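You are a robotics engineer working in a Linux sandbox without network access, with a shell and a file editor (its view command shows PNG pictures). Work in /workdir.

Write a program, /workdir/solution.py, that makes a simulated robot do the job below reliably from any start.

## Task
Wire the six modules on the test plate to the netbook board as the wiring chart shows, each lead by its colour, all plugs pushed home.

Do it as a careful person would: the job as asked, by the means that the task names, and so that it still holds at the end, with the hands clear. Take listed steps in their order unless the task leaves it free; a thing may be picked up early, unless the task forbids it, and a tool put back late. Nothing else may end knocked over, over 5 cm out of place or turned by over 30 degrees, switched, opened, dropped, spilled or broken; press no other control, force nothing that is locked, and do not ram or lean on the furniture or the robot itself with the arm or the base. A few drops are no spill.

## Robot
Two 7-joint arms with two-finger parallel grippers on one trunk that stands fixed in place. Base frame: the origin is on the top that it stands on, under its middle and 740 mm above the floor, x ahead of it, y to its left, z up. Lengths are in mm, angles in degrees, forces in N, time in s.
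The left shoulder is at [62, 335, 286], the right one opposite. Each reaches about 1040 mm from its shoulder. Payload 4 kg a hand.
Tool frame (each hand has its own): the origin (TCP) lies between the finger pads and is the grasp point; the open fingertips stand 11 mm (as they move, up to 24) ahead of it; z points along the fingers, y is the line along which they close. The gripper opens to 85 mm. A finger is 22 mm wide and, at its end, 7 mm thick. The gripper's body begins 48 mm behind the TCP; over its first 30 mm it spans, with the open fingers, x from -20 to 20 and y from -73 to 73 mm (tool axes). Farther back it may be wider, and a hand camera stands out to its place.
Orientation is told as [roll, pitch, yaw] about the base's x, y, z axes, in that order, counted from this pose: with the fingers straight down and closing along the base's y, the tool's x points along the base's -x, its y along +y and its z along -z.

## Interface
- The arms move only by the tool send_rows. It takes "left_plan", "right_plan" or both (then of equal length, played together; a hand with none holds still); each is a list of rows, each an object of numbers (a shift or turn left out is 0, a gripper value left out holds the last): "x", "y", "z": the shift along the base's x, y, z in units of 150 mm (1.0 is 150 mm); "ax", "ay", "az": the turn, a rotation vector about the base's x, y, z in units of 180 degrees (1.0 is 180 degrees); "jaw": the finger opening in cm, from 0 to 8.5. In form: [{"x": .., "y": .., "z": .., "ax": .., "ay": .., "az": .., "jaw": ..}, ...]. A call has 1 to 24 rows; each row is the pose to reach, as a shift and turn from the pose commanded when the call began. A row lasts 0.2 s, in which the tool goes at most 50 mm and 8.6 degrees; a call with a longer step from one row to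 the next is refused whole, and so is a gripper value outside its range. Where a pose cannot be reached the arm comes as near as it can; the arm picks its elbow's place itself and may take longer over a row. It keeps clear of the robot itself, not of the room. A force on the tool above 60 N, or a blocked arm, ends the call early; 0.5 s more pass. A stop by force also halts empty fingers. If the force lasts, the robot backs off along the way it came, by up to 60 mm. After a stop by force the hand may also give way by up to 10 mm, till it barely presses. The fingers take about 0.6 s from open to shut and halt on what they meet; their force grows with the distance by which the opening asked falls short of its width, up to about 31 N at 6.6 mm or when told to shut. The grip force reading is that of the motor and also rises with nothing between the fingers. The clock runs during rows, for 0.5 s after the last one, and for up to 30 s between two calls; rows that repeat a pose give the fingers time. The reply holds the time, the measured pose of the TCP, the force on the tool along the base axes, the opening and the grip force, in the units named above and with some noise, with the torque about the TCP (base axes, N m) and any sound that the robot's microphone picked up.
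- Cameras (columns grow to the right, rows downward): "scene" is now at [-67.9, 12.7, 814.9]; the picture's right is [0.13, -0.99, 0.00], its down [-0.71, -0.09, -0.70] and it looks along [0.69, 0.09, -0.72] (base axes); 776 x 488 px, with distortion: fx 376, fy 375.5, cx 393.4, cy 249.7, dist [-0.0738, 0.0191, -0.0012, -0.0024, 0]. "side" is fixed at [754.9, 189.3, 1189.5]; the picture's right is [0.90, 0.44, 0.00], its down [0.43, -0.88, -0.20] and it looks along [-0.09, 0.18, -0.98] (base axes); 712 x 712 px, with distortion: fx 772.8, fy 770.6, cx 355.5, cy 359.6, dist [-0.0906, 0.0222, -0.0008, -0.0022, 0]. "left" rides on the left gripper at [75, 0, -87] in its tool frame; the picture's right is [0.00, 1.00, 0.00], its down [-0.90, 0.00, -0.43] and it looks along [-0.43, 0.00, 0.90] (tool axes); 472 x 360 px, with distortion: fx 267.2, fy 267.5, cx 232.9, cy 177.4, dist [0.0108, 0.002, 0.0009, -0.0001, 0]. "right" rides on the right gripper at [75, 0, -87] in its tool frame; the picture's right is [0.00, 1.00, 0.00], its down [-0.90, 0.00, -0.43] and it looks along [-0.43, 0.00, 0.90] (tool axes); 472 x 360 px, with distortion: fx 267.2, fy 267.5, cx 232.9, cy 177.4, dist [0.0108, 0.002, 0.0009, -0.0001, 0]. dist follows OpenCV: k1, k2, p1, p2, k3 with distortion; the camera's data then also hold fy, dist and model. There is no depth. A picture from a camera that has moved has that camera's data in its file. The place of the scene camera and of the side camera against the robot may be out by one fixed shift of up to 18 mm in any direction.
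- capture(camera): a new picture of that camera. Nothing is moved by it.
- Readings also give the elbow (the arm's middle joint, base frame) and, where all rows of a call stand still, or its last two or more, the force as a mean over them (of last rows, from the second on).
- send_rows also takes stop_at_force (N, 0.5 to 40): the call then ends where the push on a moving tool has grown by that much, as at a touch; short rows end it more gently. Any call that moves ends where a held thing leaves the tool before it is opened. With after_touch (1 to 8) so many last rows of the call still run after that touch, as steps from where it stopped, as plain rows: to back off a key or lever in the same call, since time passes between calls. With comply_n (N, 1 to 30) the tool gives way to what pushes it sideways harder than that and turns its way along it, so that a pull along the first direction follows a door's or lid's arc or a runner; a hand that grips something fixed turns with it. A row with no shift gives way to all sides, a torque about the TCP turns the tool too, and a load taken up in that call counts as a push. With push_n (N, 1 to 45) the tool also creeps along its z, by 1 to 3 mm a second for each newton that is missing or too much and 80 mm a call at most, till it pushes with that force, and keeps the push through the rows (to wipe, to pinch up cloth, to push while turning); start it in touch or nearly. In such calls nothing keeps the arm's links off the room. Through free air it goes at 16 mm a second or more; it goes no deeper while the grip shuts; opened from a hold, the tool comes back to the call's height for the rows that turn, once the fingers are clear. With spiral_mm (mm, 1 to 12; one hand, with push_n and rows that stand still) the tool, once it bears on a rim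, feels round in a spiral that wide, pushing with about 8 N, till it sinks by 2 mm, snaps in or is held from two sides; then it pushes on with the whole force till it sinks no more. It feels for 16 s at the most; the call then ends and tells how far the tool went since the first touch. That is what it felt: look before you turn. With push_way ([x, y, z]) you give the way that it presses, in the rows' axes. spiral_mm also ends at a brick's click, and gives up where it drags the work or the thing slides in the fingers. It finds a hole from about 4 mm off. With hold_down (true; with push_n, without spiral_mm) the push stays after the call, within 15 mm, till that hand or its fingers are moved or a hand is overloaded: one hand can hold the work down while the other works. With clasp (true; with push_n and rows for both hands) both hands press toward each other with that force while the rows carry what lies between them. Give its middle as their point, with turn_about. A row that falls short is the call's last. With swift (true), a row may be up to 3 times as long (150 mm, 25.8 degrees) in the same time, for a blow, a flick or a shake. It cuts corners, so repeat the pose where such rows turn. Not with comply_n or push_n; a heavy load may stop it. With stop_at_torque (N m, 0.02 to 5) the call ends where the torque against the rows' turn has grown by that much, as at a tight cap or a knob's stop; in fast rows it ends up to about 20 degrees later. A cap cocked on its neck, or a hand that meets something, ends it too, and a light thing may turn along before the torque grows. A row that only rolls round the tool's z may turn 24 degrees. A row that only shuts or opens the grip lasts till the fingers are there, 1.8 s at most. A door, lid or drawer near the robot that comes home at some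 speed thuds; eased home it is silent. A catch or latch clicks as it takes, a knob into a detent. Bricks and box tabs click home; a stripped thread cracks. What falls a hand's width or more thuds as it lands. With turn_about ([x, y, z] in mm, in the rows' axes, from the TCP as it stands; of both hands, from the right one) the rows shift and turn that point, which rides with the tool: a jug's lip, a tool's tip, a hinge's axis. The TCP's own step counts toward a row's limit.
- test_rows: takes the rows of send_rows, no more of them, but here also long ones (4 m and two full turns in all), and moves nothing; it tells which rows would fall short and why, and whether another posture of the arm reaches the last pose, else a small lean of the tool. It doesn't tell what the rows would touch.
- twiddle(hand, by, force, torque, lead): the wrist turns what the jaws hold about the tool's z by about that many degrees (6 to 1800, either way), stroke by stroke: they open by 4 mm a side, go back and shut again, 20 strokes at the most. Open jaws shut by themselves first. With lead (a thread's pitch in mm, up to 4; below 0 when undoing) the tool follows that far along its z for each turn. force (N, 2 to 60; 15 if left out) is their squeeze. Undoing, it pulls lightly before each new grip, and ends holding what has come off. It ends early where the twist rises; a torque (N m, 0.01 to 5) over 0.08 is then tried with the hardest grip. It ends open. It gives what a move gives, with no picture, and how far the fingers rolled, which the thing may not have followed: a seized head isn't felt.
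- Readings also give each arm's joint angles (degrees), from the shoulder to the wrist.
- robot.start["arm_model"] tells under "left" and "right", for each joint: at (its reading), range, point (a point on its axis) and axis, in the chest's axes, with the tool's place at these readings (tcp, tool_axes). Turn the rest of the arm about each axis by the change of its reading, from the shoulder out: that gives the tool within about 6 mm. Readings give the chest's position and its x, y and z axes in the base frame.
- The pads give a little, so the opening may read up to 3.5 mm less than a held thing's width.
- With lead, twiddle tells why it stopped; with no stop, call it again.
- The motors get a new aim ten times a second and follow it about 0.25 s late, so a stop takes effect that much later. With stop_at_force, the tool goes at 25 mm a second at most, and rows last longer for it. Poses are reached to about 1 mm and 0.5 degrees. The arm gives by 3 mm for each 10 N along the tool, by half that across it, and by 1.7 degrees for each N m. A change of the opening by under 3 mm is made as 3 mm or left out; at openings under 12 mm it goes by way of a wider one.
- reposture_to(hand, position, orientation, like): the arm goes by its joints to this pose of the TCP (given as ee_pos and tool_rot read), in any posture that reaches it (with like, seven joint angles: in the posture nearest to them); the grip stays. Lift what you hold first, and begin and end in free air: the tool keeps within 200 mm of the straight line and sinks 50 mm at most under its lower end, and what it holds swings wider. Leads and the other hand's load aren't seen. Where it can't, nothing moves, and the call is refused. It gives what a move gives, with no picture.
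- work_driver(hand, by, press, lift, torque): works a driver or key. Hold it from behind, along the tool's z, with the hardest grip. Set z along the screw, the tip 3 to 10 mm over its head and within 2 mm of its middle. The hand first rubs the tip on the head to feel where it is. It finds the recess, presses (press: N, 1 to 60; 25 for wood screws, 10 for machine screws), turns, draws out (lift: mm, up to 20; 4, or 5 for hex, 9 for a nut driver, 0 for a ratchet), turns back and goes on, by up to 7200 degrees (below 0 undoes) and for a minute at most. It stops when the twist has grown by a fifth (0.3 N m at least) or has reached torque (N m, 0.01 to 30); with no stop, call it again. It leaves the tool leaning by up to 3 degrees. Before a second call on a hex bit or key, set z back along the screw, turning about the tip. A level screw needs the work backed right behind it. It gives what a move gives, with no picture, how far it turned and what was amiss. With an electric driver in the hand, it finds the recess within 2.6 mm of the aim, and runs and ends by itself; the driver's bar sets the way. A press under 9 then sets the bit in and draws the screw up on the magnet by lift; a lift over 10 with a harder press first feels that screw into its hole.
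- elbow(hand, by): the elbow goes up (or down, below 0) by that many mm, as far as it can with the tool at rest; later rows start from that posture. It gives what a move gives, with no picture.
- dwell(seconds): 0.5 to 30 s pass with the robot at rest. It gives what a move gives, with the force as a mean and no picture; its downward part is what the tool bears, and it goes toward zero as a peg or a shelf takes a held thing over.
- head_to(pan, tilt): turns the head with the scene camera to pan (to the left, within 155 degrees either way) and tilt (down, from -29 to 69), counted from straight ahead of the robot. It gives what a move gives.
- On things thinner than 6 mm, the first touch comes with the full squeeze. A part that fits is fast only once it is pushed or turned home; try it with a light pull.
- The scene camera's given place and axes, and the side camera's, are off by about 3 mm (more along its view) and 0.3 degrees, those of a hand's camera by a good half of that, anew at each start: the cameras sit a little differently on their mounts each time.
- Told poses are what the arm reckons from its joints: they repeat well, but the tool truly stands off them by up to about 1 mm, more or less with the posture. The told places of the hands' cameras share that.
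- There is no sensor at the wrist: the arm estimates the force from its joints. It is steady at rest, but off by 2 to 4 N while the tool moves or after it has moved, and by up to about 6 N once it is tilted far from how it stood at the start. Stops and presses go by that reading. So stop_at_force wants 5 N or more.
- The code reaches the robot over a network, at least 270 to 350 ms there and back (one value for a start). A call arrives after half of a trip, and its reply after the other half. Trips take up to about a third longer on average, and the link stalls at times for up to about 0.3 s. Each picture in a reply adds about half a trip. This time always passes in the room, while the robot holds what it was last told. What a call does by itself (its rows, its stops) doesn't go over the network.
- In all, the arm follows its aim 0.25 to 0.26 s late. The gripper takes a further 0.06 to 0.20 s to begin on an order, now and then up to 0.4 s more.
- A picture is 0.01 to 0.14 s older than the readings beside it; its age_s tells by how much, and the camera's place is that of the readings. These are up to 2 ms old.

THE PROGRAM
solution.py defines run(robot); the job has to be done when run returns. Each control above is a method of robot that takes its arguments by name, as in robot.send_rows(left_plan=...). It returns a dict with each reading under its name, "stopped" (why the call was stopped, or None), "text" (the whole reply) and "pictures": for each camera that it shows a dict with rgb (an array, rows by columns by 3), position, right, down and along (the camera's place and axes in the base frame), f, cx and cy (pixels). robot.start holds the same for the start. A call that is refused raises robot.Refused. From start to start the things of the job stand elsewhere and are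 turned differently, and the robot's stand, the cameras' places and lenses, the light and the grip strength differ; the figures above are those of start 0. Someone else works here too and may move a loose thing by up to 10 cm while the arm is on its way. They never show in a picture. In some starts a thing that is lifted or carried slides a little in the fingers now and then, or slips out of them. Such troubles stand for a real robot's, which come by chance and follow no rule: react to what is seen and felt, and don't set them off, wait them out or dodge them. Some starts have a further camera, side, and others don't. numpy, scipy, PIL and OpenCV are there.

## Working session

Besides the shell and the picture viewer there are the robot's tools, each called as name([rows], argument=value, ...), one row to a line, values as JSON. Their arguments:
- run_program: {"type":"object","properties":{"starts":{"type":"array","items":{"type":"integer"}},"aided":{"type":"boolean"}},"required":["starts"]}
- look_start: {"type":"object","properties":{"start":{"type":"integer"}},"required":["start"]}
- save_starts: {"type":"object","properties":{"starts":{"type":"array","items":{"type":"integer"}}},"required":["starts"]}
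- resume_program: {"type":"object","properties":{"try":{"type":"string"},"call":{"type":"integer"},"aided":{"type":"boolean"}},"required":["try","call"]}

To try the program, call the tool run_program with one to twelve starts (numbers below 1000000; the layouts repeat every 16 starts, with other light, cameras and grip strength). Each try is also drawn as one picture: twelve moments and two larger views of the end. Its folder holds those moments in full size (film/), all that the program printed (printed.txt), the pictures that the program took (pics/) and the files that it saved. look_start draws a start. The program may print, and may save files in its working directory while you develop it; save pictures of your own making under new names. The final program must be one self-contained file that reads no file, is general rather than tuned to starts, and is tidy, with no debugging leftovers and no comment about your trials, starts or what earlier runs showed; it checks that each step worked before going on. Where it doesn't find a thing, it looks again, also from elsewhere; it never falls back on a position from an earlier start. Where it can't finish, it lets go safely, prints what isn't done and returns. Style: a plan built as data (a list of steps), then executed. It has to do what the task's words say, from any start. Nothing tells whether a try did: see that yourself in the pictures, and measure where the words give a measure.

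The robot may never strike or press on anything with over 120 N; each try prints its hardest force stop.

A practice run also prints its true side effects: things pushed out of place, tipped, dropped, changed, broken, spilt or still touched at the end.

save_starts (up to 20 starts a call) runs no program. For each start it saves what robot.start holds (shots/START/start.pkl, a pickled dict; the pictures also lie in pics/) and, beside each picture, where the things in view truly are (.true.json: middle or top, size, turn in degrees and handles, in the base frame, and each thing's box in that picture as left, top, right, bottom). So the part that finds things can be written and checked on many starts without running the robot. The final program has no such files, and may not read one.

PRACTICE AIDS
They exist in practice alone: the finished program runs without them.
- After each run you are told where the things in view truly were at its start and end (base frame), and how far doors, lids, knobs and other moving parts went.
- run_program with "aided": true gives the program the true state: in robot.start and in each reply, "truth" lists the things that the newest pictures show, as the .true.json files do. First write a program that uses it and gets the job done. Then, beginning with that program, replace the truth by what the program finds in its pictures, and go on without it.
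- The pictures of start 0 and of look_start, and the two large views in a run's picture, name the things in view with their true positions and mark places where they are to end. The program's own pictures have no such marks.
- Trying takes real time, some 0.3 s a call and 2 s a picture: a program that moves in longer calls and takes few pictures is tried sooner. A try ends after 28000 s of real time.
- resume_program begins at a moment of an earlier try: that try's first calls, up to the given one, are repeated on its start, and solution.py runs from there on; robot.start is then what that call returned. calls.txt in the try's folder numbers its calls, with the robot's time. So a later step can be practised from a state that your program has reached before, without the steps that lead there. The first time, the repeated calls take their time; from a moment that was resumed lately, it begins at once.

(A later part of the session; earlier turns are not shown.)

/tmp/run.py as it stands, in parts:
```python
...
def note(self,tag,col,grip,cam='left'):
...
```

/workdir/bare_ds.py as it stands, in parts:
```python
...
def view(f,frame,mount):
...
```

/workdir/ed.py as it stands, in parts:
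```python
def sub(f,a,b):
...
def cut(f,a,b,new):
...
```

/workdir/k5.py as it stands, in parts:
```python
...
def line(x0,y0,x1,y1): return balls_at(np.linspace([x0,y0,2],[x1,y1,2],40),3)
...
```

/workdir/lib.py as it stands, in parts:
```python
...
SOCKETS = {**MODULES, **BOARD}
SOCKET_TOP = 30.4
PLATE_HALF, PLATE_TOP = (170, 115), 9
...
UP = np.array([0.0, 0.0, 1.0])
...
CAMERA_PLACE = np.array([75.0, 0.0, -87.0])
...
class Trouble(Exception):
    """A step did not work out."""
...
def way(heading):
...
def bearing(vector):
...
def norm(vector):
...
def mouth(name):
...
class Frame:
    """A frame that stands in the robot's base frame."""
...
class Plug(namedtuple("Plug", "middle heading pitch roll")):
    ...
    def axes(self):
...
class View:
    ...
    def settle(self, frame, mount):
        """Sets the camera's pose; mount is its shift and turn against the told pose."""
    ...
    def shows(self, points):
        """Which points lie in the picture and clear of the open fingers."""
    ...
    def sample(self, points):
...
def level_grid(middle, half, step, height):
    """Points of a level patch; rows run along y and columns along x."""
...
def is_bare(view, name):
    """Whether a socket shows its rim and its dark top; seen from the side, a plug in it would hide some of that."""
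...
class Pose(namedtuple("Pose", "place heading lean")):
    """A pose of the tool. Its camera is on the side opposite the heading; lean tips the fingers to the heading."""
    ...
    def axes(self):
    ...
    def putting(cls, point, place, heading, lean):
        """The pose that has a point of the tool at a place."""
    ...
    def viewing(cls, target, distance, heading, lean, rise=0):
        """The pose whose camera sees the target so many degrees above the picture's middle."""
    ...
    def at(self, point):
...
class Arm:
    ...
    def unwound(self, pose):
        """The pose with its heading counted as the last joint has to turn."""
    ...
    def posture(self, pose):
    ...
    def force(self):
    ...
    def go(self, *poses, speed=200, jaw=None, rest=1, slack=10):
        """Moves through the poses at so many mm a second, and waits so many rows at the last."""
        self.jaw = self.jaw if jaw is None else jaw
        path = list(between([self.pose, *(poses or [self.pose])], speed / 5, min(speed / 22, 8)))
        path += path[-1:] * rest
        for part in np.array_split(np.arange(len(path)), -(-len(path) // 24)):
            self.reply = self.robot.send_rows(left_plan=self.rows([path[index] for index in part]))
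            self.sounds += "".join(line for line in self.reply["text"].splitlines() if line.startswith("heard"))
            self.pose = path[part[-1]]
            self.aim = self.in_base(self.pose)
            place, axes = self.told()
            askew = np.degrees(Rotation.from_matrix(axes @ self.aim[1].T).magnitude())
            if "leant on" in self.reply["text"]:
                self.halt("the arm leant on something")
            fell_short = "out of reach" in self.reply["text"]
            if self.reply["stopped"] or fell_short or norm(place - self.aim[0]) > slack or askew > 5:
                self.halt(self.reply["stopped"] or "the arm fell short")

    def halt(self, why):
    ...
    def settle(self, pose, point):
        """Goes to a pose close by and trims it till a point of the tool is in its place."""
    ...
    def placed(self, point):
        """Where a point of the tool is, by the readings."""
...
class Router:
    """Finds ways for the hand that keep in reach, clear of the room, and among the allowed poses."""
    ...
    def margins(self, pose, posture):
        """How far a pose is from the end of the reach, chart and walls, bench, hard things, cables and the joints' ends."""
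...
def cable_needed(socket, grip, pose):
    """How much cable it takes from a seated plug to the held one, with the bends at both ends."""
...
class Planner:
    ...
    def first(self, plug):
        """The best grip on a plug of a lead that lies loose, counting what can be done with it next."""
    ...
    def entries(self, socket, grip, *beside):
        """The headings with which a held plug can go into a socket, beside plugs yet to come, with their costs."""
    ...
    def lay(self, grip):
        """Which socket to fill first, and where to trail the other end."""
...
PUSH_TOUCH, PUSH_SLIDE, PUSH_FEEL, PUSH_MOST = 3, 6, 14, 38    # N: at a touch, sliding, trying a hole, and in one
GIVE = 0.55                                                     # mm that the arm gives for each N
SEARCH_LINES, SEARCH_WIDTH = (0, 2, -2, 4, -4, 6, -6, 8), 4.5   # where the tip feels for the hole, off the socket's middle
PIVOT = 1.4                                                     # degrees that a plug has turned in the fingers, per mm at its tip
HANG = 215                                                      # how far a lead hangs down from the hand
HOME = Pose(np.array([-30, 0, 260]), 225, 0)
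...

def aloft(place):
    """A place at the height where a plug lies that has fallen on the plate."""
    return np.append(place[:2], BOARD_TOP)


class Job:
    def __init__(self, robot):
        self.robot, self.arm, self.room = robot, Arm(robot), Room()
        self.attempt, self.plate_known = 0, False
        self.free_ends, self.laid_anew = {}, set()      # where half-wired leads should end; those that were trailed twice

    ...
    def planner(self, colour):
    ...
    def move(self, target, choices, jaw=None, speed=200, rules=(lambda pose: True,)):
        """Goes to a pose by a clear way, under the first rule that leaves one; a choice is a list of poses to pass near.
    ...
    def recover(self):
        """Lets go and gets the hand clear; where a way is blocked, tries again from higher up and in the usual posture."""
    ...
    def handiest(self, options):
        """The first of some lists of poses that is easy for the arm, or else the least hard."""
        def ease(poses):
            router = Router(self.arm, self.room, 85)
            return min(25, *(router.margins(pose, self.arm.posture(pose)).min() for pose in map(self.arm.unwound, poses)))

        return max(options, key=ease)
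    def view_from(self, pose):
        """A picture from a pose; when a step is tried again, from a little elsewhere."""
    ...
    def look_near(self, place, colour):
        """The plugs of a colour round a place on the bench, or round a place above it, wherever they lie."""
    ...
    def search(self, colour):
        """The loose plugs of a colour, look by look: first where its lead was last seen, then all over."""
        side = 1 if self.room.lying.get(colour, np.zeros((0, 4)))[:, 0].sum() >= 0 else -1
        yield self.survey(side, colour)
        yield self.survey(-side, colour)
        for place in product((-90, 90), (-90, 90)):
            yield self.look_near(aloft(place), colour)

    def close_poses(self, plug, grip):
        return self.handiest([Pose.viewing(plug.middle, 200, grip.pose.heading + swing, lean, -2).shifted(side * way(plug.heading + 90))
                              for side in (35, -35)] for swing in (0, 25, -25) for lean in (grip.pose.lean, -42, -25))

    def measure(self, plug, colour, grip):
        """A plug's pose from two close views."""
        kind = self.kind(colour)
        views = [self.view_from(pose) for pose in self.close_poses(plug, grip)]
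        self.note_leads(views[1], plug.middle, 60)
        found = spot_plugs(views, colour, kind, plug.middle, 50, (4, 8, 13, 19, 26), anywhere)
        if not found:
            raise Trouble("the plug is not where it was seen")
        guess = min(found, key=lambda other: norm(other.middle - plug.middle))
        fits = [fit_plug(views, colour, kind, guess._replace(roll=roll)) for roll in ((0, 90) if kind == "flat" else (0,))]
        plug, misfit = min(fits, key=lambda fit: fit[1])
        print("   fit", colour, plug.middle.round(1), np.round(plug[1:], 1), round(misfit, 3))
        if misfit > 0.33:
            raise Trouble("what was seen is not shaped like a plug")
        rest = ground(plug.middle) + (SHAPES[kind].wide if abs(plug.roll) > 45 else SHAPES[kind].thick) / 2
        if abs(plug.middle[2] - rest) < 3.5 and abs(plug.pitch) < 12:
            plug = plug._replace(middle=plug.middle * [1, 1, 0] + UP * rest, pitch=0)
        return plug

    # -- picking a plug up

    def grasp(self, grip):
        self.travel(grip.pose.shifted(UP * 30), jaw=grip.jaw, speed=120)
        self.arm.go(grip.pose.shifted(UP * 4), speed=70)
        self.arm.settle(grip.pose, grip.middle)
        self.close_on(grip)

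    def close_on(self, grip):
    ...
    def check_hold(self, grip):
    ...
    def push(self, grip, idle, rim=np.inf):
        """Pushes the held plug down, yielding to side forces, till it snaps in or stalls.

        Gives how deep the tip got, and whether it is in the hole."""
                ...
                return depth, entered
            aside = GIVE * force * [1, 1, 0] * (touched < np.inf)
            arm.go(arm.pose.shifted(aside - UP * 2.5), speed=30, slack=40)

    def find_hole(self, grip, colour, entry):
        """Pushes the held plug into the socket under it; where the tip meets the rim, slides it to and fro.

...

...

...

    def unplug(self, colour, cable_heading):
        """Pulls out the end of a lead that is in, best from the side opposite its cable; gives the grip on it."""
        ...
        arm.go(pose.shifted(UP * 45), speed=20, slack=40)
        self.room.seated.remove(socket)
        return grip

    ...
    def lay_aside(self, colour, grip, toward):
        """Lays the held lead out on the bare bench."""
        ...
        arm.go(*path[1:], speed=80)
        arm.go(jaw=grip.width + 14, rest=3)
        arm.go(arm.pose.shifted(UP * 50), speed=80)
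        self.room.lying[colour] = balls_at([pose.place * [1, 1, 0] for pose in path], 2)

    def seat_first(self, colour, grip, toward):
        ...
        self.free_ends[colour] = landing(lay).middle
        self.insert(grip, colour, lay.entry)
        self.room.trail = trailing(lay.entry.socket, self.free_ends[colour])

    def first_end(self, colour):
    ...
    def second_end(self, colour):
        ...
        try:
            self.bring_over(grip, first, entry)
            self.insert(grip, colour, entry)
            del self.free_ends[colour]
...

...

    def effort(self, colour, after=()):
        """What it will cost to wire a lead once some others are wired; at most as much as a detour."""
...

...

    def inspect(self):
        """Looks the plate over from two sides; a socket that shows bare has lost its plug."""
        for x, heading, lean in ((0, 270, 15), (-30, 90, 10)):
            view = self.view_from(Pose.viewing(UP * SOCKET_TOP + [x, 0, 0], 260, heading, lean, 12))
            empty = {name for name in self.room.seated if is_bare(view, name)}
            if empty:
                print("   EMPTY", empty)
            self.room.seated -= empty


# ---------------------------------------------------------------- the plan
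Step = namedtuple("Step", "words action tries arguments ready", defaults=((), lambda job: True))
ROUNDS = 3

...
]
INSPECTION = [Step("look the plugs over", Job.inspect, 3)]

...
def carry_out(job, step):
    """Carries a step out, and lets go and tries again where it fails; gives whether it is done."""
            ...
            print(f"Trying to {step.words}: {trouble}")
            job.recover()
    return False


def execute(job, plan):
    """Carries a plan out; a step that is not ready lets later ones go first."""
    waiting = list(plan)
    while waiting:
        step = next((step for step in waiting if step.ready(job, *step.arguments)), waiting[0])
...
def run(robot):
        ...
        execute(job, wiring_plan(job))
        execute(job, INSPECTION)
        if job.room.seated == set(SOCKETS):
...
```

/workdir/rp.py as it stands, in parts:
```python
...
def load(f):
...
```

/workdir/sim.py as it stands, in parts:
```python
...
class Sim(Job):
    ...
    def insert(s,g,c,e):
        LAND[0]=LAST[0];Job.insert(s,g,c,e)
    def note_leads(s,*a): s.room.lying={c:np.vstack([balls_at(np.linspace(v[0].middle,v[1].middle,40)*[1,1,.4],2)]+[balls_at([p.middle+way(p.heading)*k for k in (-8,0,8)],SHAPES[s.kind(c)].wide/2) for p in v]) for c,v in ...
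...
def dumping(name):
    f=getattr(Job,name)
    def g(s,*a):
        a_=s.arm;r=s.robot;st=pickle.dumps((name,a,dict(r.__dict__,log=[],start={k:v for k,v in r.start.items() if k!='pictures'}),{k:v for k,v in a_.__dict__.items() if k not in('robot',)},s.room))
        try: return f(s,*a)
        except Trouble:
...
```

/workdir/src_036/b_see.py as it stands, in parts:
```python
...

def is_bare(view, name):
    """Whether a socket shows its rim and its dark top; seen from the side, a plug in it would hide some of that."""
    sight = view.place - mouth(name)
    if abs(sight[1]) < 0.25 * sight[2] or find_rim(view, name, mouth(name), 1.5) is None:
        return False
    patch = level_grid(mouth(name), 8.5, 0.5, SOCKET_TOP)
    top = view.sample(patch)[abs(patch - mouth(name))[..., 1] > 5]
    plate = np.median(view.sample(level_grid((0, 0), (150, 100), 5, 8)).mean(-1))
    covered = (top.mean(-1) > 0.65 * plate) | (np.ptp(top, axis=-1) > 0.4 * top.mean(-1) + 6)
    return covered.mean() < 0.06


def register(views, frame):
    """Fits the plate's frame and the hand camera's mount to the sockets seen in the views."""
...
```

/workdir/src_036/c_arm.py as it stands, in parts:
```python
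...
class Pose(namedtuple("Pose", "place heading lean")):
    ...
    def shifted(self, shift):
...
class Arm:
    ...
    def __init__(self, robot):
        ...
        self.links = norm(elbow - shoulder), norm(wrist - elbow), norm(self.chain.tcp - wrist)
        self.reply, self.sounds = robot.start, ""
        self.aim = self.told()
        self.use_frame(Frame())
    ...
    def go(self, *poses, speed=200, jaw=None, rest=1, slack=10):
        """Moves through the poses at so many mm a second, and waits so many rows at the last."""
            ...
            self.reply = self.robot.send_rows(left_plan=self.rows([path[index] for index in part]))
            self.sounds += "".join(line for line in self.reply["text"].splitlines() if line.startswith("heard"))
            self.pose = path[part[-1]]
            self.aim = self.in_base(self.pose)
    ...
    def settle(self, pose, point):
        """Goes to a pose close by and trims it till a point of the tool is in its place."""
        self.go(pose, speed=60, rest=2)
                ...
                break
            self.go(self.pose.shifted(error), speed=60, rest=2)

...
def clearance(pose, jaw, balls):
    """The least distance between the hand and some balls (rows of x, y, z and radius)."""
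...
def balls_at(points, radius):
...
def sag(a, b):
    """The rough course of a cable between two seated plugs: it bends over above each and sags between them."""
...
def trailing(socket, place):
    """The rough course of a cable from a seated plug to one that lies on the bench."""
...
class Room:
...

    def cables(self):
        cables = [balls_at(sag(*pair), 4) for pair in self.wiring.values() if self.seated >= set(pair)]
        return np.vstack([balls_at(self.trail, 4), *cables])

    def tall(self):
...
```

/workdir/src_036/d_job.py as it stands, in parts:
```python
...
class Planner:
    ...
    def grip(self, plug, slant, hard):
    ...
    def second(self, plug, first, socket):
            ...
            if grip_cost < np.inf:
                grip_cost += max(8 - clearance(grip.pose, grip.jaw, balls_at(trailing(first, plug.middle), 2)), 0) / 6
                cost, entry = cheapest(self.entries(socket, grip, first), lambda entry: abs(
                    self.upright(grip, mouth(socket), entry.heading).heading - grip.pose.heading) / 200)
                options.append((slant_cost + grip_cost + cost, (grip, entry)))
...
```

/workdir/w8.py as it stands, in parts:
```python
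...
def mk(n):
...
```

```bash
cd /workdir && cat > bare2.py <<'E'
from bare_ds import *
W={'red': ('CHARGER', 'B'), 'orange': ('DRIVE', 'F'), 'yellow': ('FAN', 'A'), 'green': ('SPEAKER', 'E'), 'blue': ('TOUCHPAD', 'C'), 'white': ('CAMERA','D')}
COL={s:c for c,p in W.items() for s in p}
def feat(view,name):
    sight=view.place-mouth(name)
    far=-way(bearing(sight))
    band=mouth(name)+np.array([a*far+b*way(bearing(sight)+90) for a in np.arange(5.5,8.6,.5) for b in np.arange(-3,3.1,.5)])
    if SOCKETS[name].kind=='flat': band=mouth(name)+np.array([(b+7*far[0]*.5,a*np.sign(far[1]),0) for a in np.arange(5.5,8.6,.5) for b in np.arange(-3,3.1,.5)])
    top=view.sample(band[None])[0]
    plate=np.median(view.sample(level_grid((0,0),(150,100),5,8)).mean(-1))
    return view.shows(band).all(),np.degrees(np.arctan2(norm(sight[:2]),sight[2])),np.degrees(np.arctan2(abs(sight[1]),sight[2])),np.median(top.mean(-1))/plate,np.median(np.ptp(top,axis=-1)/(top.mean(-1)+15))
R=[]
for r,k,f,o,a,mo in pickle.load(open('bare.pkl','rb')):
    v=view(f,Frame(o,a),mo)
    for n in SOCKETS: R.append((r,k,f[-12:-9],n,*feat(v,n),is_bare(v,n)))
pickle.dump(R,open('/tmp/R.pkl','wb'))
E
python3 bare2.py; python3 - <<'E'
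import pickle,numpy as np
R=[r for r in pickle.load(open('/tmp/R.pkl','rb')) if r[4]]
cal=[r for r in R if r[1]=='cal' and r[6]>14];end=[r for r in R if r[1]=='end' and r[6]>14]
A=np.array([r[7:10] for r in cal],float);print(len(cal),np.percentile(A[:,0],[50,90,99,100]).round(2),np.percentile(A[:,1],[50,90,99,100]).round(2),A[:,2].mean())
print(len(end),len([r for r in R if r[1]=='end']))
for r in end:
    if r[7]<.62 and r[8]<.5: print(r[0],*r[2:4],*np.round(r[5:9],2),r[9])
import collections;print(collections.Counter(r[3] for r in end))
E
```

```text
1156 [0.49 0.65 0.8  1.  ] [0.05 0.07 0.08 0.09] 0.7716262975778547
484 724
032_start220 801 D 29.16 28.35 0.5 0.04 False
032_start220 803 CAMERA 38.54 36.55 0.51 0.03 True
032_start220 803 D 27.11 23.63 0.46 0.04 True
032_start221 051 DRIVE 35.25 28.7 0.44 0.03 True
032_start221 051 C 29.43 28.7 0.51 0.04 False
032_start221 051 F 39.24 38.78 0.6 0.04 True
032_start221 053 DRIVE 34.82 23.39 0.43 0.43 False
032_start221 053 C 23.4 23.39 0.4 0.03 True
032_start223 650 CHARGER 44.06 40.63 0.51 0.05 True
032_start223 650 B 17.99 16.08 0.36 0.03 False
032_start223 652 B 35.82 34.06 0.4 0.03 True
035_start298 856 SPEAKER 35.18 28.78 0.53 0.06 False
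035_start298 856 E 39.2 38.75 0.58 0.04 True
035_start298 858 SPEAKER 27.79 23.81 0.49 0.05 True
035_start303 571 TOUCHPAD 44.12 40.83 0.6 0.03 False
035_start306 873 C 23.33 23.33 0.42 0.06 True
Counter({'SPEAKER': 49, 'DRIVE': 49, 'C': 49, 'D': 49, 'A': 48, 'B': 48, 'TOUCHPAD': 36, 'CHARGER': 36, 'E': 36, 'F': 36, 'CAMERA': 24, 'FAN': 24})
```

```bash
cd /workdir && python3 - <<'E'
import pickle,numpy as np
R=[r for r in pickle.load(open('/tmp/R.pkl','rb')) if r[4]]
bare={('032_start220','D'),('032_start220','CAMERA'),('032_start221','C'),('032_start221','F'),('032_start221','DRIVE'),('032_start223','B'),('032_start223','CHARGER'),('035_start298','E'),('035_start298','SPEAKER'),('035_start303','TOUCHPAD'),('035_start306','C'),('035_start306','TOUCHPAD')}
for lo,hi in ((0,8),(8,14),(14,22),(22,90)):
  end=[r for r in R if r[1]=='end' and lo<r[6]<=hi and (r[0],r[3]) not in bare]
  print(lo,hi,len(end),'low sat:',sorted((round(float(r[7]),2),r[3]) for r in end if r[8]<.2)[:5],'dark:',sorted((round(float(r[8]),2),r[3]) for r in end if r[7]<.8)[:4])
for r in R:
  if r[1]=='end' and (r[0],r[3]) in bare and not(r[7]<.62 and r[8]<.2): print(r[0],*r[2:4],*np.round(r[5:9],2))
cal=[r for r in R if r[1]=='cal']
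for lo,hi in ((0,20),(20,30),(30,40),(40,50),(50,90)):
  A=np.array([r[7] for r in cal if lo<r[5]<hi]);print(lo,len(A),np.percentile(A,[50,90,99,100]).round(2))
E
```

```text
0 8 89 low sat: [(0.51, 'CAMERA'), (0.55, 'CAMERA'), (0.56, 'CAMERA'), (0.56, 'CAMERA'), (0.57, 'TOUCHPAD')] dark: [(0.02, 'CAMERA'), (0.03, 'CAMERA'), (0.03, 'CAMERA'), (0.03, 'CAMERA')]
8 14 145 low sat: [(0.41, 'D'), (0.87, 'D'), (1.07, 'CAMERA'), (1.07, 'CAMERA'), (1.1, 'CAMERA')] dark: [(0.03, 'D'), (0.24, 'C'), (0.27, 'C'), (0.62, 'SPEAKER')]
14 22 51 low sat: [(1.4, 'D')] dark: [(0.73, 'SPEAKER'), (0.89, 'A'), (0.91, 'C'), (0.95, 'A')]
22 90 415 low sat: [(0.83, 'CAMERA'), (0.84, 'CAMERA'), (0.88, 'D'), (0.92, 'D'), (0.93, 'D')] dark: [(0.21, 'SPEAKER'), (0.46, 'TOUCHPAD'), (0.55, 'SPEAKER'), (0.59, 'C')]
032_start220 801 CAMERA 26.21 12.54 0.64 0.06
032_start221 053 DRIVE 34.82 23.39 0.43 0.43
035_start306 871 TOUCHPAD 43.79 40.41 0.63 0.06
035_start306 871 C 29.01 28.18 1.02 0.02
0 704 [0.43 0.52 0.62 0.63]
20 401 [0.41 0.55 0.59 0.62]
30 545 [0.47 0.59 0.67 0.71]
40 180 [0.59 0.71 0.79 0.82]
50 144 [0.65 0.78 0.97 1.  ]
```

```bash
cd /workdir
python3 - <<'E'
from ed import *
# --- seeing
cut('b_see.py','def is_bare(','def register(','''def is_bare(view, name):
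    """Whether a socket shows the dark top behind its mouth, which a plug would hide; None if the view cannot tell."""
    x, y, z = view.place - mouth(name)
    strip = level_grid(mouth(name)[:2] - 7 * np.array([x / 2 / np.hypot(x, y), np.sign(y)]), (3, 1.5), 0.5, SOCKET_TOP)
    if abs(y) < 0.25 * z or np.hypot(x, y) > 0.9 * z or not view.shows(strip).all():
        return None
    top, plate = view.sample(strip), np.median(view.sample(level_grid((0, 0), (150, 100), 5, PLATE_TOP)).mean(-1))
    return np.median(top.mean(-1)) < 0.72 * plate and np.median(np.ptp(top, axis=-1) / (top.mean(-1) + 15)) < 0.14


''')
# --- arm
sub('c_arm.py','''            self.sounds += "".join(line for line in self.reply["text"].splitlines() if line.startswith("heard"))
''','''            heard = "".join(line for line in self.reply["text"].splitlines() if line.startswith("heard"))
            self.snapped, self.popped = self.snapped or "snap" in heard, self.popped or "pop" in heard
''')
sub('c_arm.py','''        self.reply, self.sounds = robot.start, ""
''','''        self.reply, self.snapped, self.popped = robot.start, False, False     # whether a plug was heard going in, or out
''')
sub('c_arm.py','''        """Goes to a pose close by and trims it till a point of the tool is in its place."""''','''        """Goes to a pose close by and trims it, by a little at most, till a point of the tool is in its place."""''')
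sub('c_arm.py','self.go(self.pose.shifted(error), speed=60, rest=2)','self.go(self.pose.shifted(np.clip(error, -0.8, 0.8)), speed=60, rest=2)')
sub('c_arm.py','''        cables = [balls_at(sag(*pair), 4) for pair in self.wiring.values() if self.seated >= set(pair)]
        return np.vstack([balls_at(self.trail, 4), *cables])
''','''        return np.vstack([balls_at(self.trail, 4), self.wired()])
''')
sub('c_arm.py','''    def cables(self):''','''    def wired(self):
        return balls_at([sag(*pair) for pair in self.wiring.values() if self.seated >= set(pair)], 4)

    def cables(self):''')
# --- planner
sub('d_job.py','''balls_at(trailing(first, plug.middle), 2)), 0) / 6
''','''balls_at(trailing(first, plug.middle), 2)), 0) / 6
                grip_cost += max(35 - clearance(grip.pose.shifted(UP * 30), grip.jaw, self.room.wired()), 0) / 8
''')
E
grep -n "sounds" src/*.py dev.py sim.py e7.py; cat ed.py
```

```text
src/e_job.py:225:            entered = "snap" in arm.sounds or depth > min(touched + 1, rim + 2.5)
src/e_job.py:226:            if "snap" in arm.sounds or depth > 24 or force[2] > (PUSH_MOST if entered else PUSH_FEEL):
src/e_job.py:227:                print("   push", *log[3 * (len(log) > 6):], force.round(), arm.placed(grip.tip)[:2].round(1), entered, "snap" in arm.sounds)
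src/e_job.py:264:        arm.sounds = ""
src/e_job.py:269:            home = "snap" in arm.sounds
sim.py:19:    def push(s,grip,idle,rim=0): s.arm.go(s.arm.pose.shifted(-UP*20));s.arm.sounds='snap';return 9,True
def sub(f,a,b):
    s=open('src/'+f).read();assert s.count(a)==1,(f,s.count(a),a);open('src/'+f,'w').write(s.replace(a,b))
def cut(f,a,b,new):
    s=open('src/'+f).read();assert s.count(a)==1,a;i=s.index(a);j=s.index(b,i) if b else len(s);open('src/'+f,'w').write(s[:i]+new+s[j:])
```

```bash
cd /workdir && python3 - <<'E'
from ed import *
sub('c_arm.py','''                self.halt("the arm leant on something")
''','''                self.halt("the arm leant on something")
            if "pop" in heard and self.jaw:
                self.halt("the hand caught a lead and pulled a plug out")
''')
f='e_job.py'
sub(f,'''self.free_ends, self.laid_anew = {}, set()      # where half-wired leads should end; those that were trailed twice''',
'''self.free_ends, self.laid_anew = {}, set()      # where a loose plug of a lead should be; leads that were trailed twice''')
sub(f,'''            return min(25, *(router.margins(pose, self.arm.posture(pose)).min() for pose in map(self.arm.unwound, poses)))
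''','''            margins = [router.margins(pose, self.arm.posture(pose)) for pose in map(self.arm.unwound, poses)]
            return np.min(margins - np.array([0, 0, 0, 0, CABLE_PLAY, 0]), initial=25)
''')
sub(f,'''HANG = 215 ''','''CABLE_PLAY = 22                                                 # how far a seated cable may be off its rough course
HANG = 215 ''')
sub(f,'''        """The loose plugs of a colour, look by look: first where its lead was last seen, then all over."""
''','''        """The loose plugs of a colour, look by look: first where its lead was last put or seen, then all over."""
        if colour in self.free_ends:
            yield self.look_near(self.free_ends[colour], colour)
''')
sub(f,'for place in product((-90, 90), (-90, 90)):','for place in product((-90, 90), (170, 30, -110)):')
cut(f,'''        return self.handiest([Pose.viewing(plug.middle, 200''','''    def measure(''','''        return self.handiest(
            [Pose.viewing(plug.middle, distance, grip.pose.heading + swing, lean, -2).shifted(side * way(plug.heading + 90))
             for side in (35, -35)] for distance in (200, 235) for swing in (0, 25, -25) for lean in (grip.pose.lean, -42, -25))

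''')
cut(f,'''        if abs(plug.middle[2] - rest) < 3.5''','''    # -- picking''','''        raised = np.clip((plug.middle[2] - rest - 3) / 3, 0, 1)     # a plug that is not clearly raised lies flat
        return plug._replace(middle=plug.middle - UP * (1 - raised) * (plug.middle[2] - rest), pitch=raised * plug.pitch)

''')
cut(f,'''            entered = "snap" in arm.sounds''','''            aside = GIVE''','''            entered = arm.snapped or depth > min(touched + 1, rim + 2.5)
            if arm.snapped or depth > 24 or force[2] > (PUSH_MOST if entered else PUSH_FEEL):
                print("   push", *log[3 * (len(log) > 6):], force.round(), arm.placed(grip.tip)[:2].round(1), entered, arm.snapped)
                return depth, entered
''')
cut(f,'''    def find_hole(''','''    def unplug(''','''    def is_caught(self, grip):
        """Eases the push, and tells whether the tip is held from both sides."""
        arm, places = self.arm, []
        arm.go(arm.actual, speed=40, slack=40)
        middle = arm.pose
        for side in () if arm.snapped else (4, -4, 0):
            arm.go(middle.shifted(side * way(middle.heading + 90)), speed=15, rest=2, slack=40)
            places.append(arm.placed(grip.tip))
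        places and print("   caught?", norm(places[0] - places[1]).round(1))
        return arm.snapped or norm(places[0] - places[1]) < 4

    def find_hole(self, grip, colour, entry):
        """Pushes the held plug into the socket under it; where the tip meets the rim, slides it to and fro.

        A tip that is off its place has mostly turned in the fingers, so the hand leans to make up for that.
        Gives whether the tip is in the hole."""
        def is_clear(lean):
            return any(other == entry for _, other in plan.entries(entry.socket, grip._replace(slant=lean)))

        arm, plan, idle = self.arm, self.planner(colour), self.arm.force
        rim, entered = self.push(grip, idle)
        for index, along in enumerate(SEARCH_LINES):
            if entered:
                break
            lean = next(filter(is_clear, grip.slant + PIVOT * along * np.array([1, 0.5])), grip.slant)
            height = arm.pose.at(grip.tip)[2] + GIVE * ((arm.force - idle)[2] - PUSH_SLIDE)
            tip = mouth(entry.socket) * [1, 1, 0] + along * way(entry.heading) + UP * height
            line = arm.unwound(Pose.putting(grip.tip, tip, entry.heading, lean))
            side = SEARCH_WIDTH * way(entry.heading + 90) * (-1) ** index
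            arm.go(line, speed=30, slack=40)
            arm.go(line.shifted(side), line.shifted(-side), line, speed=6, slack=40)
            depth, entered = self.push(grip, idle, rim)
            rim = min(rim, depth)
        return entered and self.is_caught(grip)

    def insert(self, grip, colour, entry):
        """Pushes the held plug home; if it sticks half way, takes it afresh and pushes again.

        Gives False, with the plug still held and lifted, if the tip has not found the hole."""
        def upright(height):
            return arm.unwound(Pose.putting(grip.tip, mouth(entry.socket) + UP * height, entry.heading, grip.slant))

        arm = self.arm
        arm.settle(upright(11), grip.tip)
        self.check_hold(grip)
        arm.snapped = False
        self.note("hover", colour, grip)
        if not self.find_hole(grip, colour, entry):
            arm.go(arm.pose.shifted(UP * 35), upright(40), speed=40, slack=40)
            return False
        for regrip in range(3):
            arm.go(jaw=grip.width + 10, rest=3)
            if arm.snapped or regrip == 2:
                break
            arm.settle(upright(-4), grip.tip)
            self.close_on(grip)
            self.push(grip, arm.force, -np.inf)
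            arm.go(arm.actual, speed=40, slack=40)
        if arm.snapped:
            self.room.seated.add(entry.socket)
        arm.go(arm.pose.shifted(-70 * arm.pose.axes[:, 2]), speed=70)
        if entry.socket not in self.room.seated:
            raise Trouble("the plug does not go home")
        return True

''')
sub(f,'''        self.room.seated.remove(socket)
''','''        arm.popped = False
        self.room.seated.remove(socket)
''')
sub(f,'''        arm.go(jaw=grip.width + 14, rest=3)
        arm.go(arm.pose.shifted(UP * 50), speed=80)
''','''        self.free_ends[colour] = arm.pose.at(grip.middle)
        arm.go(jaw=grip.width + 14, rest=3)
        arm.go(arm.pose.shifted(UP * 50), speed=80)
''')
sub(f,'''        self.insert(grip, colour, lay.entry)
        self.room.trail = trailing(lay.entry.socket, self.free_ends[colour])
''','''        if self.insert(grip, colour, lay.entry):
            self.room.trail = trailing(lay.entry.socket, self.free_ends[colour])
        else:
            self.lay_aside(colour, grip, 100 * way(lay.trail))
''')
cut(f,'''        try:
            self.bring_over(grip, first, entry)''','''    def effort(''','''        self.free_ends[colour] = aloft(mouth(socket))
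        self.bring_over(grip, first, entry)
        if self.insert(grip, colour, entry):
            del self.free_ends[colour]
            return
        self.bring_over(grip, first, entry, back=True)
        self.arm.go(jaw=grip.jaw, rest=3)
        self.free_ends[colour] = plug.middle
        raise Trouble("the plug did not find the hole and was put back")

    def bring_over(self, grip, first, entry, back=False):
        """Takes the held plug from the bench to its socket, or back, and keeps the cable from the first socket slack."""
        def tip_at(share):
            return foot + share * across + UP * (20 + np.sqrt(max(120 ** 2 - norm(share * across) ** 2, 35 ** 2)))

        def upright(tip):
            return arm.unwound(Pose.putting(grip.tip, tip, entry.heading, grip.slant))

        arm = self.arm
        foot, across = mouth(first) * [1, 1, 0], mouth(entry.socket) - mouth(first)
        out, over = way(bearing(grip.pose.place - foot)), upright(tip_at(1))
        stops = [grip.pose.shifted(UP * 3), grip.pose.shifted(UP * 50 - out * 25),
                 Pose.putting(grip.middle, foot + 80 * out + UP * 140, grip.pose.heading, -20),
                 Pose.putting(grip.middle, foot + 0.25 * across + UP * 150, over.heading, -5),
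                 upright(tip_at(0.6)), over, upright(mouth(entry.socket) + UP * 18)]
        _, lifted, *vias, above, end = stops[::-1] if back else stops
        most = max(175, *(cable_needed(first, grip, pose) + 4 for pose in (lifted, above)))
        arm.go(lifted, speed=80)
        self.move(above, [vias], speed=130, rules=[lambda pose: cable_needed(first, grip, pose) < most])
        arm.go(end, speed=80)

''')
cut(f,'''    def inspect(self):''',None,'''    def inspect(self):
        """Looks the plate over from four sides; a socket that mostly shows bare has lost its plug."""
        self.arm.popped = False
        views = [self.view_from(Pose.viewing(UP * SOCKET_TOP + [0, y, 0], 270, 270, lean, 12)) for y, lean in INSPECTION_VIEWS]
        for name in sorted(self.room.seated):
            votes = [is_bare(view, name) for view in views]
            print("   votes", name, votes) if votes.count(False) < 2 or True in votes else None
            if votes.count(True) >= max(votes.count(False), 1):
                self.room.seated.remove(name)
''')
sub(f,'''

def aloft(''','''INSPECTION_VIEWS = ((15, 15), (0, -2), (0, -24), (-15, -40))    # the y that is looked at, and the hand's lean


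def aloft(''')
f='f_run.py'
sub(f,'ROUNDS = 3','ROUNDS = 4')
sub(f,'INSPECTION = [Step("look the plugs over", Job.inspect, 3)]','INSPECTION = Step("look the plugs over", Job.inspect, 3)')
sub(f,'''            job.recover()
    return False''','''            job.recover()
            if job.arm.popped:
                break
    return False''')
sub(f,'''    """Carries a plan out; a step that is not ready lets later ones go first."""
    waiting = list(plan)
    while waiting:''','''    """Carries a plan out, unless a plug is heard coming out; a step that is not ready lets later ones go first."""
    waiting = list(plan)
    while waiting and not job.arm.popped:''')
sub(f,'execute(job, INSPECTION)','carry_out(job, INSPECTION)')
s=open('sim.py').read().replace("s.arm.sounds='snap'","s.arm.snapped=True").replace("LAND[0]=LAST[0];Job.insert(s,g,c,e)","LAND[0]=LAST[0];return Job.insert(s,g,c,e)").replace("def g(s,*a):","def g(s,*a,**k):").replace("try: return f(s,*a)","try: return f(s,*a,**k)");open('sim.py','w').write(s)
E
sed -n '/^CHART_VIEWS/,/^def aloft/p' src/e_job.py; ./build.sh /dev/null; cat > w12.py <<'E'
from w8 import *
import json,glob
from bare_ds import view
pic=json.load(open(glob.glob('runs/035_start303/pics/571_left.json')[0]));pic['rgb']=np.full((360,472,3),100,np.uint8)
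import lib,importlib
src=open('lib.py').read();ns={};exec(src,ns)
for n in (10,12,5):
  J=mk(n);J.room.seated=set(SOCKETS);V=[]
  for y,lean in INSPECTION_VIEWS:
    p=J.arm.unwound(Pose.viewing(UP*SOCKET_TOP+[0,y,0],270,270,lean,12));v=ns['View'](pic,Frame());v.place=p.at(CAMERA_PLACE);v.axes=p.axes@np.array([[0,1,0],[-.902,0,-.431],[-.431,0,.902]]).T;V.append(v)
    print(n,p.place.round(),v.place.round(),Router(J.arm,J.room,85).margins(p,J.arm.posture(p)).round())
print({s:''.join('-' if ns['is_bare'](v,s) is None else 'x' for v in V) for s in SOCKETS})
E
python3 w12.py
```

```text
CHART_VIEWS = ((-60, 85, 275), (20, 65, 290), (-100, 40, 300), (60, 30, 300))
INSPECTION_VIEWS = ((15, 15), (0, -2), (0, -24), (-15, -40))    # the y that is looked at, and the hand's lean


def aloft(place):
10 [  0.  49. 203.] [  0. 144. 268.] [182.  75. 190.  50.  50.  inf]
10 [ -0. -18. 205.] [  0.  54. 295.] [ 94.  67. 194.  50.  50.  inf]
10 [ -0. -82. 186.] [ -0. -49. 296.] [-38.  38. 172.  50.  50.  inf]
10 [  -0. -137.  157.] [  -0. -135.  272.] [-106.   40.  142.   50.   50.   inf]
12 [  0.  49. 203.] [  0. 144. 268.] [182.  94. 190.  50.  50.  inf]
12 [ -0. -18. 205.] [  0.  54. 295.] [ 94. 105. 194.  50.  50.  inf]
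12 [ -0. -82. 186.] [ -0. -49. 296.] [-38. 116. 172.  50.  50.  inf]
12 [  -0. -137.  157.] [  -0. -135.  272.] [-106.  123.  142.   50.   50.   inf]
5 [  0.  49. 203.] [  0. 144. 268.] [181.  93. 190.  50.  50.  inf]
5 [ -0. -18. 205.] [  0.  54. 295.] [ 93. 104. 194.  50.  50.  inf]
5 [ -0. -82. 186.] [ -0. -49. 296.] [-38.  98. 172.  50.  50.  inf]
5 [  -0. -137.  157.] [  -0. -135.  272.] [-107.  104.  142.   50.   50.   inf]
{'CAMERA': 'x-x-', 'FAN': 'x-x-', 'SPEAKER': 'x--x', 'DRIVE': 'x--x', 'TOUCHPAD': '-x-x', 'CHARGER': '-x-x', 'A': 'x-xx', 'B': 'x-xx', 'C': 'x--x', 'D': 'x--x', 'E': 'xx-x', 'F': 'xx-x'}
```

```bash
cd /workdir && ls && wc -l src/*.py && cat src/a_base.py
```

```text
at.py
bare.pkl
bare2.py
bare_ds.py
base0.py
build.sh
charts.py
dbg.py
dev.py
ds.py
ds_030.pkl
e1.py
e2.py
e3.py
e4.py
e5.py
e6.py
e7.py
e8.py
ed.py
exp0.py
fake.py
k1.py
k2.py
k3.py
k4.py
k5.py
k6.py
kin0.py
layouts.pkl
lg.sh
lib.py
ly.py
ly2.py
ly3.py
m1.py
m2.py
m3.py
m4.py
m5.py
off.py
ord.py
pics
rp.py
runs
sd.py
sh.py
shots
sim.py
smoke.py
solution.py
src
src_030
src_031
src_035
src_036
start0
t1.py
t2.py
tb.py
tools.py
trouble_291.pkl
trouble_294.pkl
v
w1.py
w10.py
w11.py
w12.py
w2.py
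w3.py
w4.py
w5.py
w6.py
w7.py
w8.py
w9.py
why.py
why2.py
x.py
z.py
  116 src/a_base.py
  334 src/b_see.py
  480 src/c_arm.py
  208 src/d_job.py
  491 src/e_job.py
   67 src/f_run.py
 1696 total
"""Wire the six modules of the test plate to the netbook board, as the wiring chart shows.

The left arm does the work. It finds the plate, reads the chart, and then, lead by lead, picks
one plug up with the fingers slanted along it, lays the other end on a free part of the bench,
pushes the first plug home, and does the same with the second.

Lengths are in mm and angles in degrees. Unless said otherwise, places are in the plate's frame:
the origin is on the bench under the plate's middle, x runs from CAMERA to FAN, y toward the chart.
"""
from collections import namedtuple
from contextlib import contextmanager, suppress
from copy import copy
from functools import lru_cache
from itertools import islice, permutations, product

import cv2
import numpy as np
from scipy.optimize import least_squares
from scipy.spatial.transform import Rotation

# ---------------------------------------------------------------- the parts

Socket = namedtuple("Socket", "x y kind")
MODULES = {
    "CAMERA": Socket(-100, 72, "flat"), "FAN": Socket(100, 72, "barrel"),
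    "SPEAKER": Socket(-100, 0, "jack"), "DRIVE": Socket(100, 0, "flat"),
    "TOUCHPAD": Socket(-100, -72, "flat"), "CHARGER": Socket(100, -72, "barrel"),
}
BOARD = {
    "A": Socket(-32, 58, "barrel"), "B": Socket(32, 58, "barrel"),
    "C": Socket(-32, 0, "flat"), "D": Socket(32, 0, "flat"),
    "E": Socket(-32, -58, "jack"), "F": Socket(32, -58, "flat"),
}
SOCKETS = {**MODULES, **BOARD}
SOCKET_TOP = 30.4
PLATE_HALF, PLATE_TOP = (170, 115), 9
BOARD_HALF, BOARD_TOP = (49, 86), 14
BENCH = (-385, 415, -203, 500)      # the free top round the plate: left, right, front, back

Shape = namedtuple("Shape", "wide thick tip bevel")
SHAPES = {"flat": Shape(17, 9, 9, 0.8), "barrel": Shape(11, 11, 10, 2.0), "jack": Shape(11, 11, 14, 2.0)}
BODY, RELIEF, CABLE = 26, 10, 215   # lengths of a plug's body, of its strain relief and of a cable
SEATED = 42.0                       # height of the body's middle when a plug is home

HUES = {"red": 0, "orange": 23, "yellow": 47, "green": 137, "blue": 222}
COLOURS = list(HUES) + ["white"]

CHART_SIZE, CHART_LEAN = (420, 300), 60
CHART_SCALE, CHART_MIDDLE = 1.1, 130    # the chart draws the sockets to this scale, this far up

UP = np.array([0.0, 0.0, 1.0])
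TOOL_DOWN = np.diag([-1.0, 1.0, -1.0])
CAMERA_PLACE = np.array([75.0, 0.0, -87.0])
CAMERA_AXIS = np.array([-0.431, 0.0, 0.902])


class Trouble(Exception):
    """A step did not work out."""


# ---------------------------------------------------------------- geometry

def turn(axis, degrees):
    c, s = np.cos(np.radians(degrees)), np.sin(np.radians(degrees))
    if axis == "x":
        return np.array([[1, 0, 0], [0, c, -s], [0, s, c]])
    if axis == "y":
        return np.array([[c, 0, s], [0, 1, 0], [-s, 0, c]])
    return np.array([[c, -s, 0], [s, c, 0], [0, 0, 1]])


def way(heading):
    return turn("z", heading)[:, 0]


def bearing(vector):
    return np.degrees(np.arctan2(vector[1], vector[0]))


def wrap(degrees):
    return (degrees + 180) % 360 - 180


def norm(vector):
    return np.linalg.norm(vector, axis=-1)


def mouth(name):
    return np.array([SOCKETS[name].x, SOCKETS[name].y, SOCKET_TOP])


def ground(place):
    """The height of what a thing lies on: the board, the plate or the bench."""
    levels = (BOARD_HALF, BOARD_TOP), (PLATE_HALF, PLATE_TOP)
    return next((top for half, top in levels if (abs(place[:2]) < half).all()), 0)


class Frame:
    """A frame that stands in the robot's base frame."""

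    def __init__(self, origin=(0, 0, 0), axes=np.eye(3)):
        self.origin, self.axes = np.array(origin, float), np.array(axes)

    def inside(self, place, axes):
        return (np.asarray(place, float) - self.origin) @ self.axes, self.axes.T @ axes

    def moved(self, shift, axes):
        return Frame(self.origin + self.axes @ shift, self.axes @ axes)


class Plug(namedtuple("Plug", "middle heading pitch roll")):
    """A loose plug: its body's middle, where its tip points, how far that dips, and its roll."""

    @property
    def axes(self):
        return turn("z", self.heading) @ turn("y", self.pitch) @ turn("x", self.roll)
```

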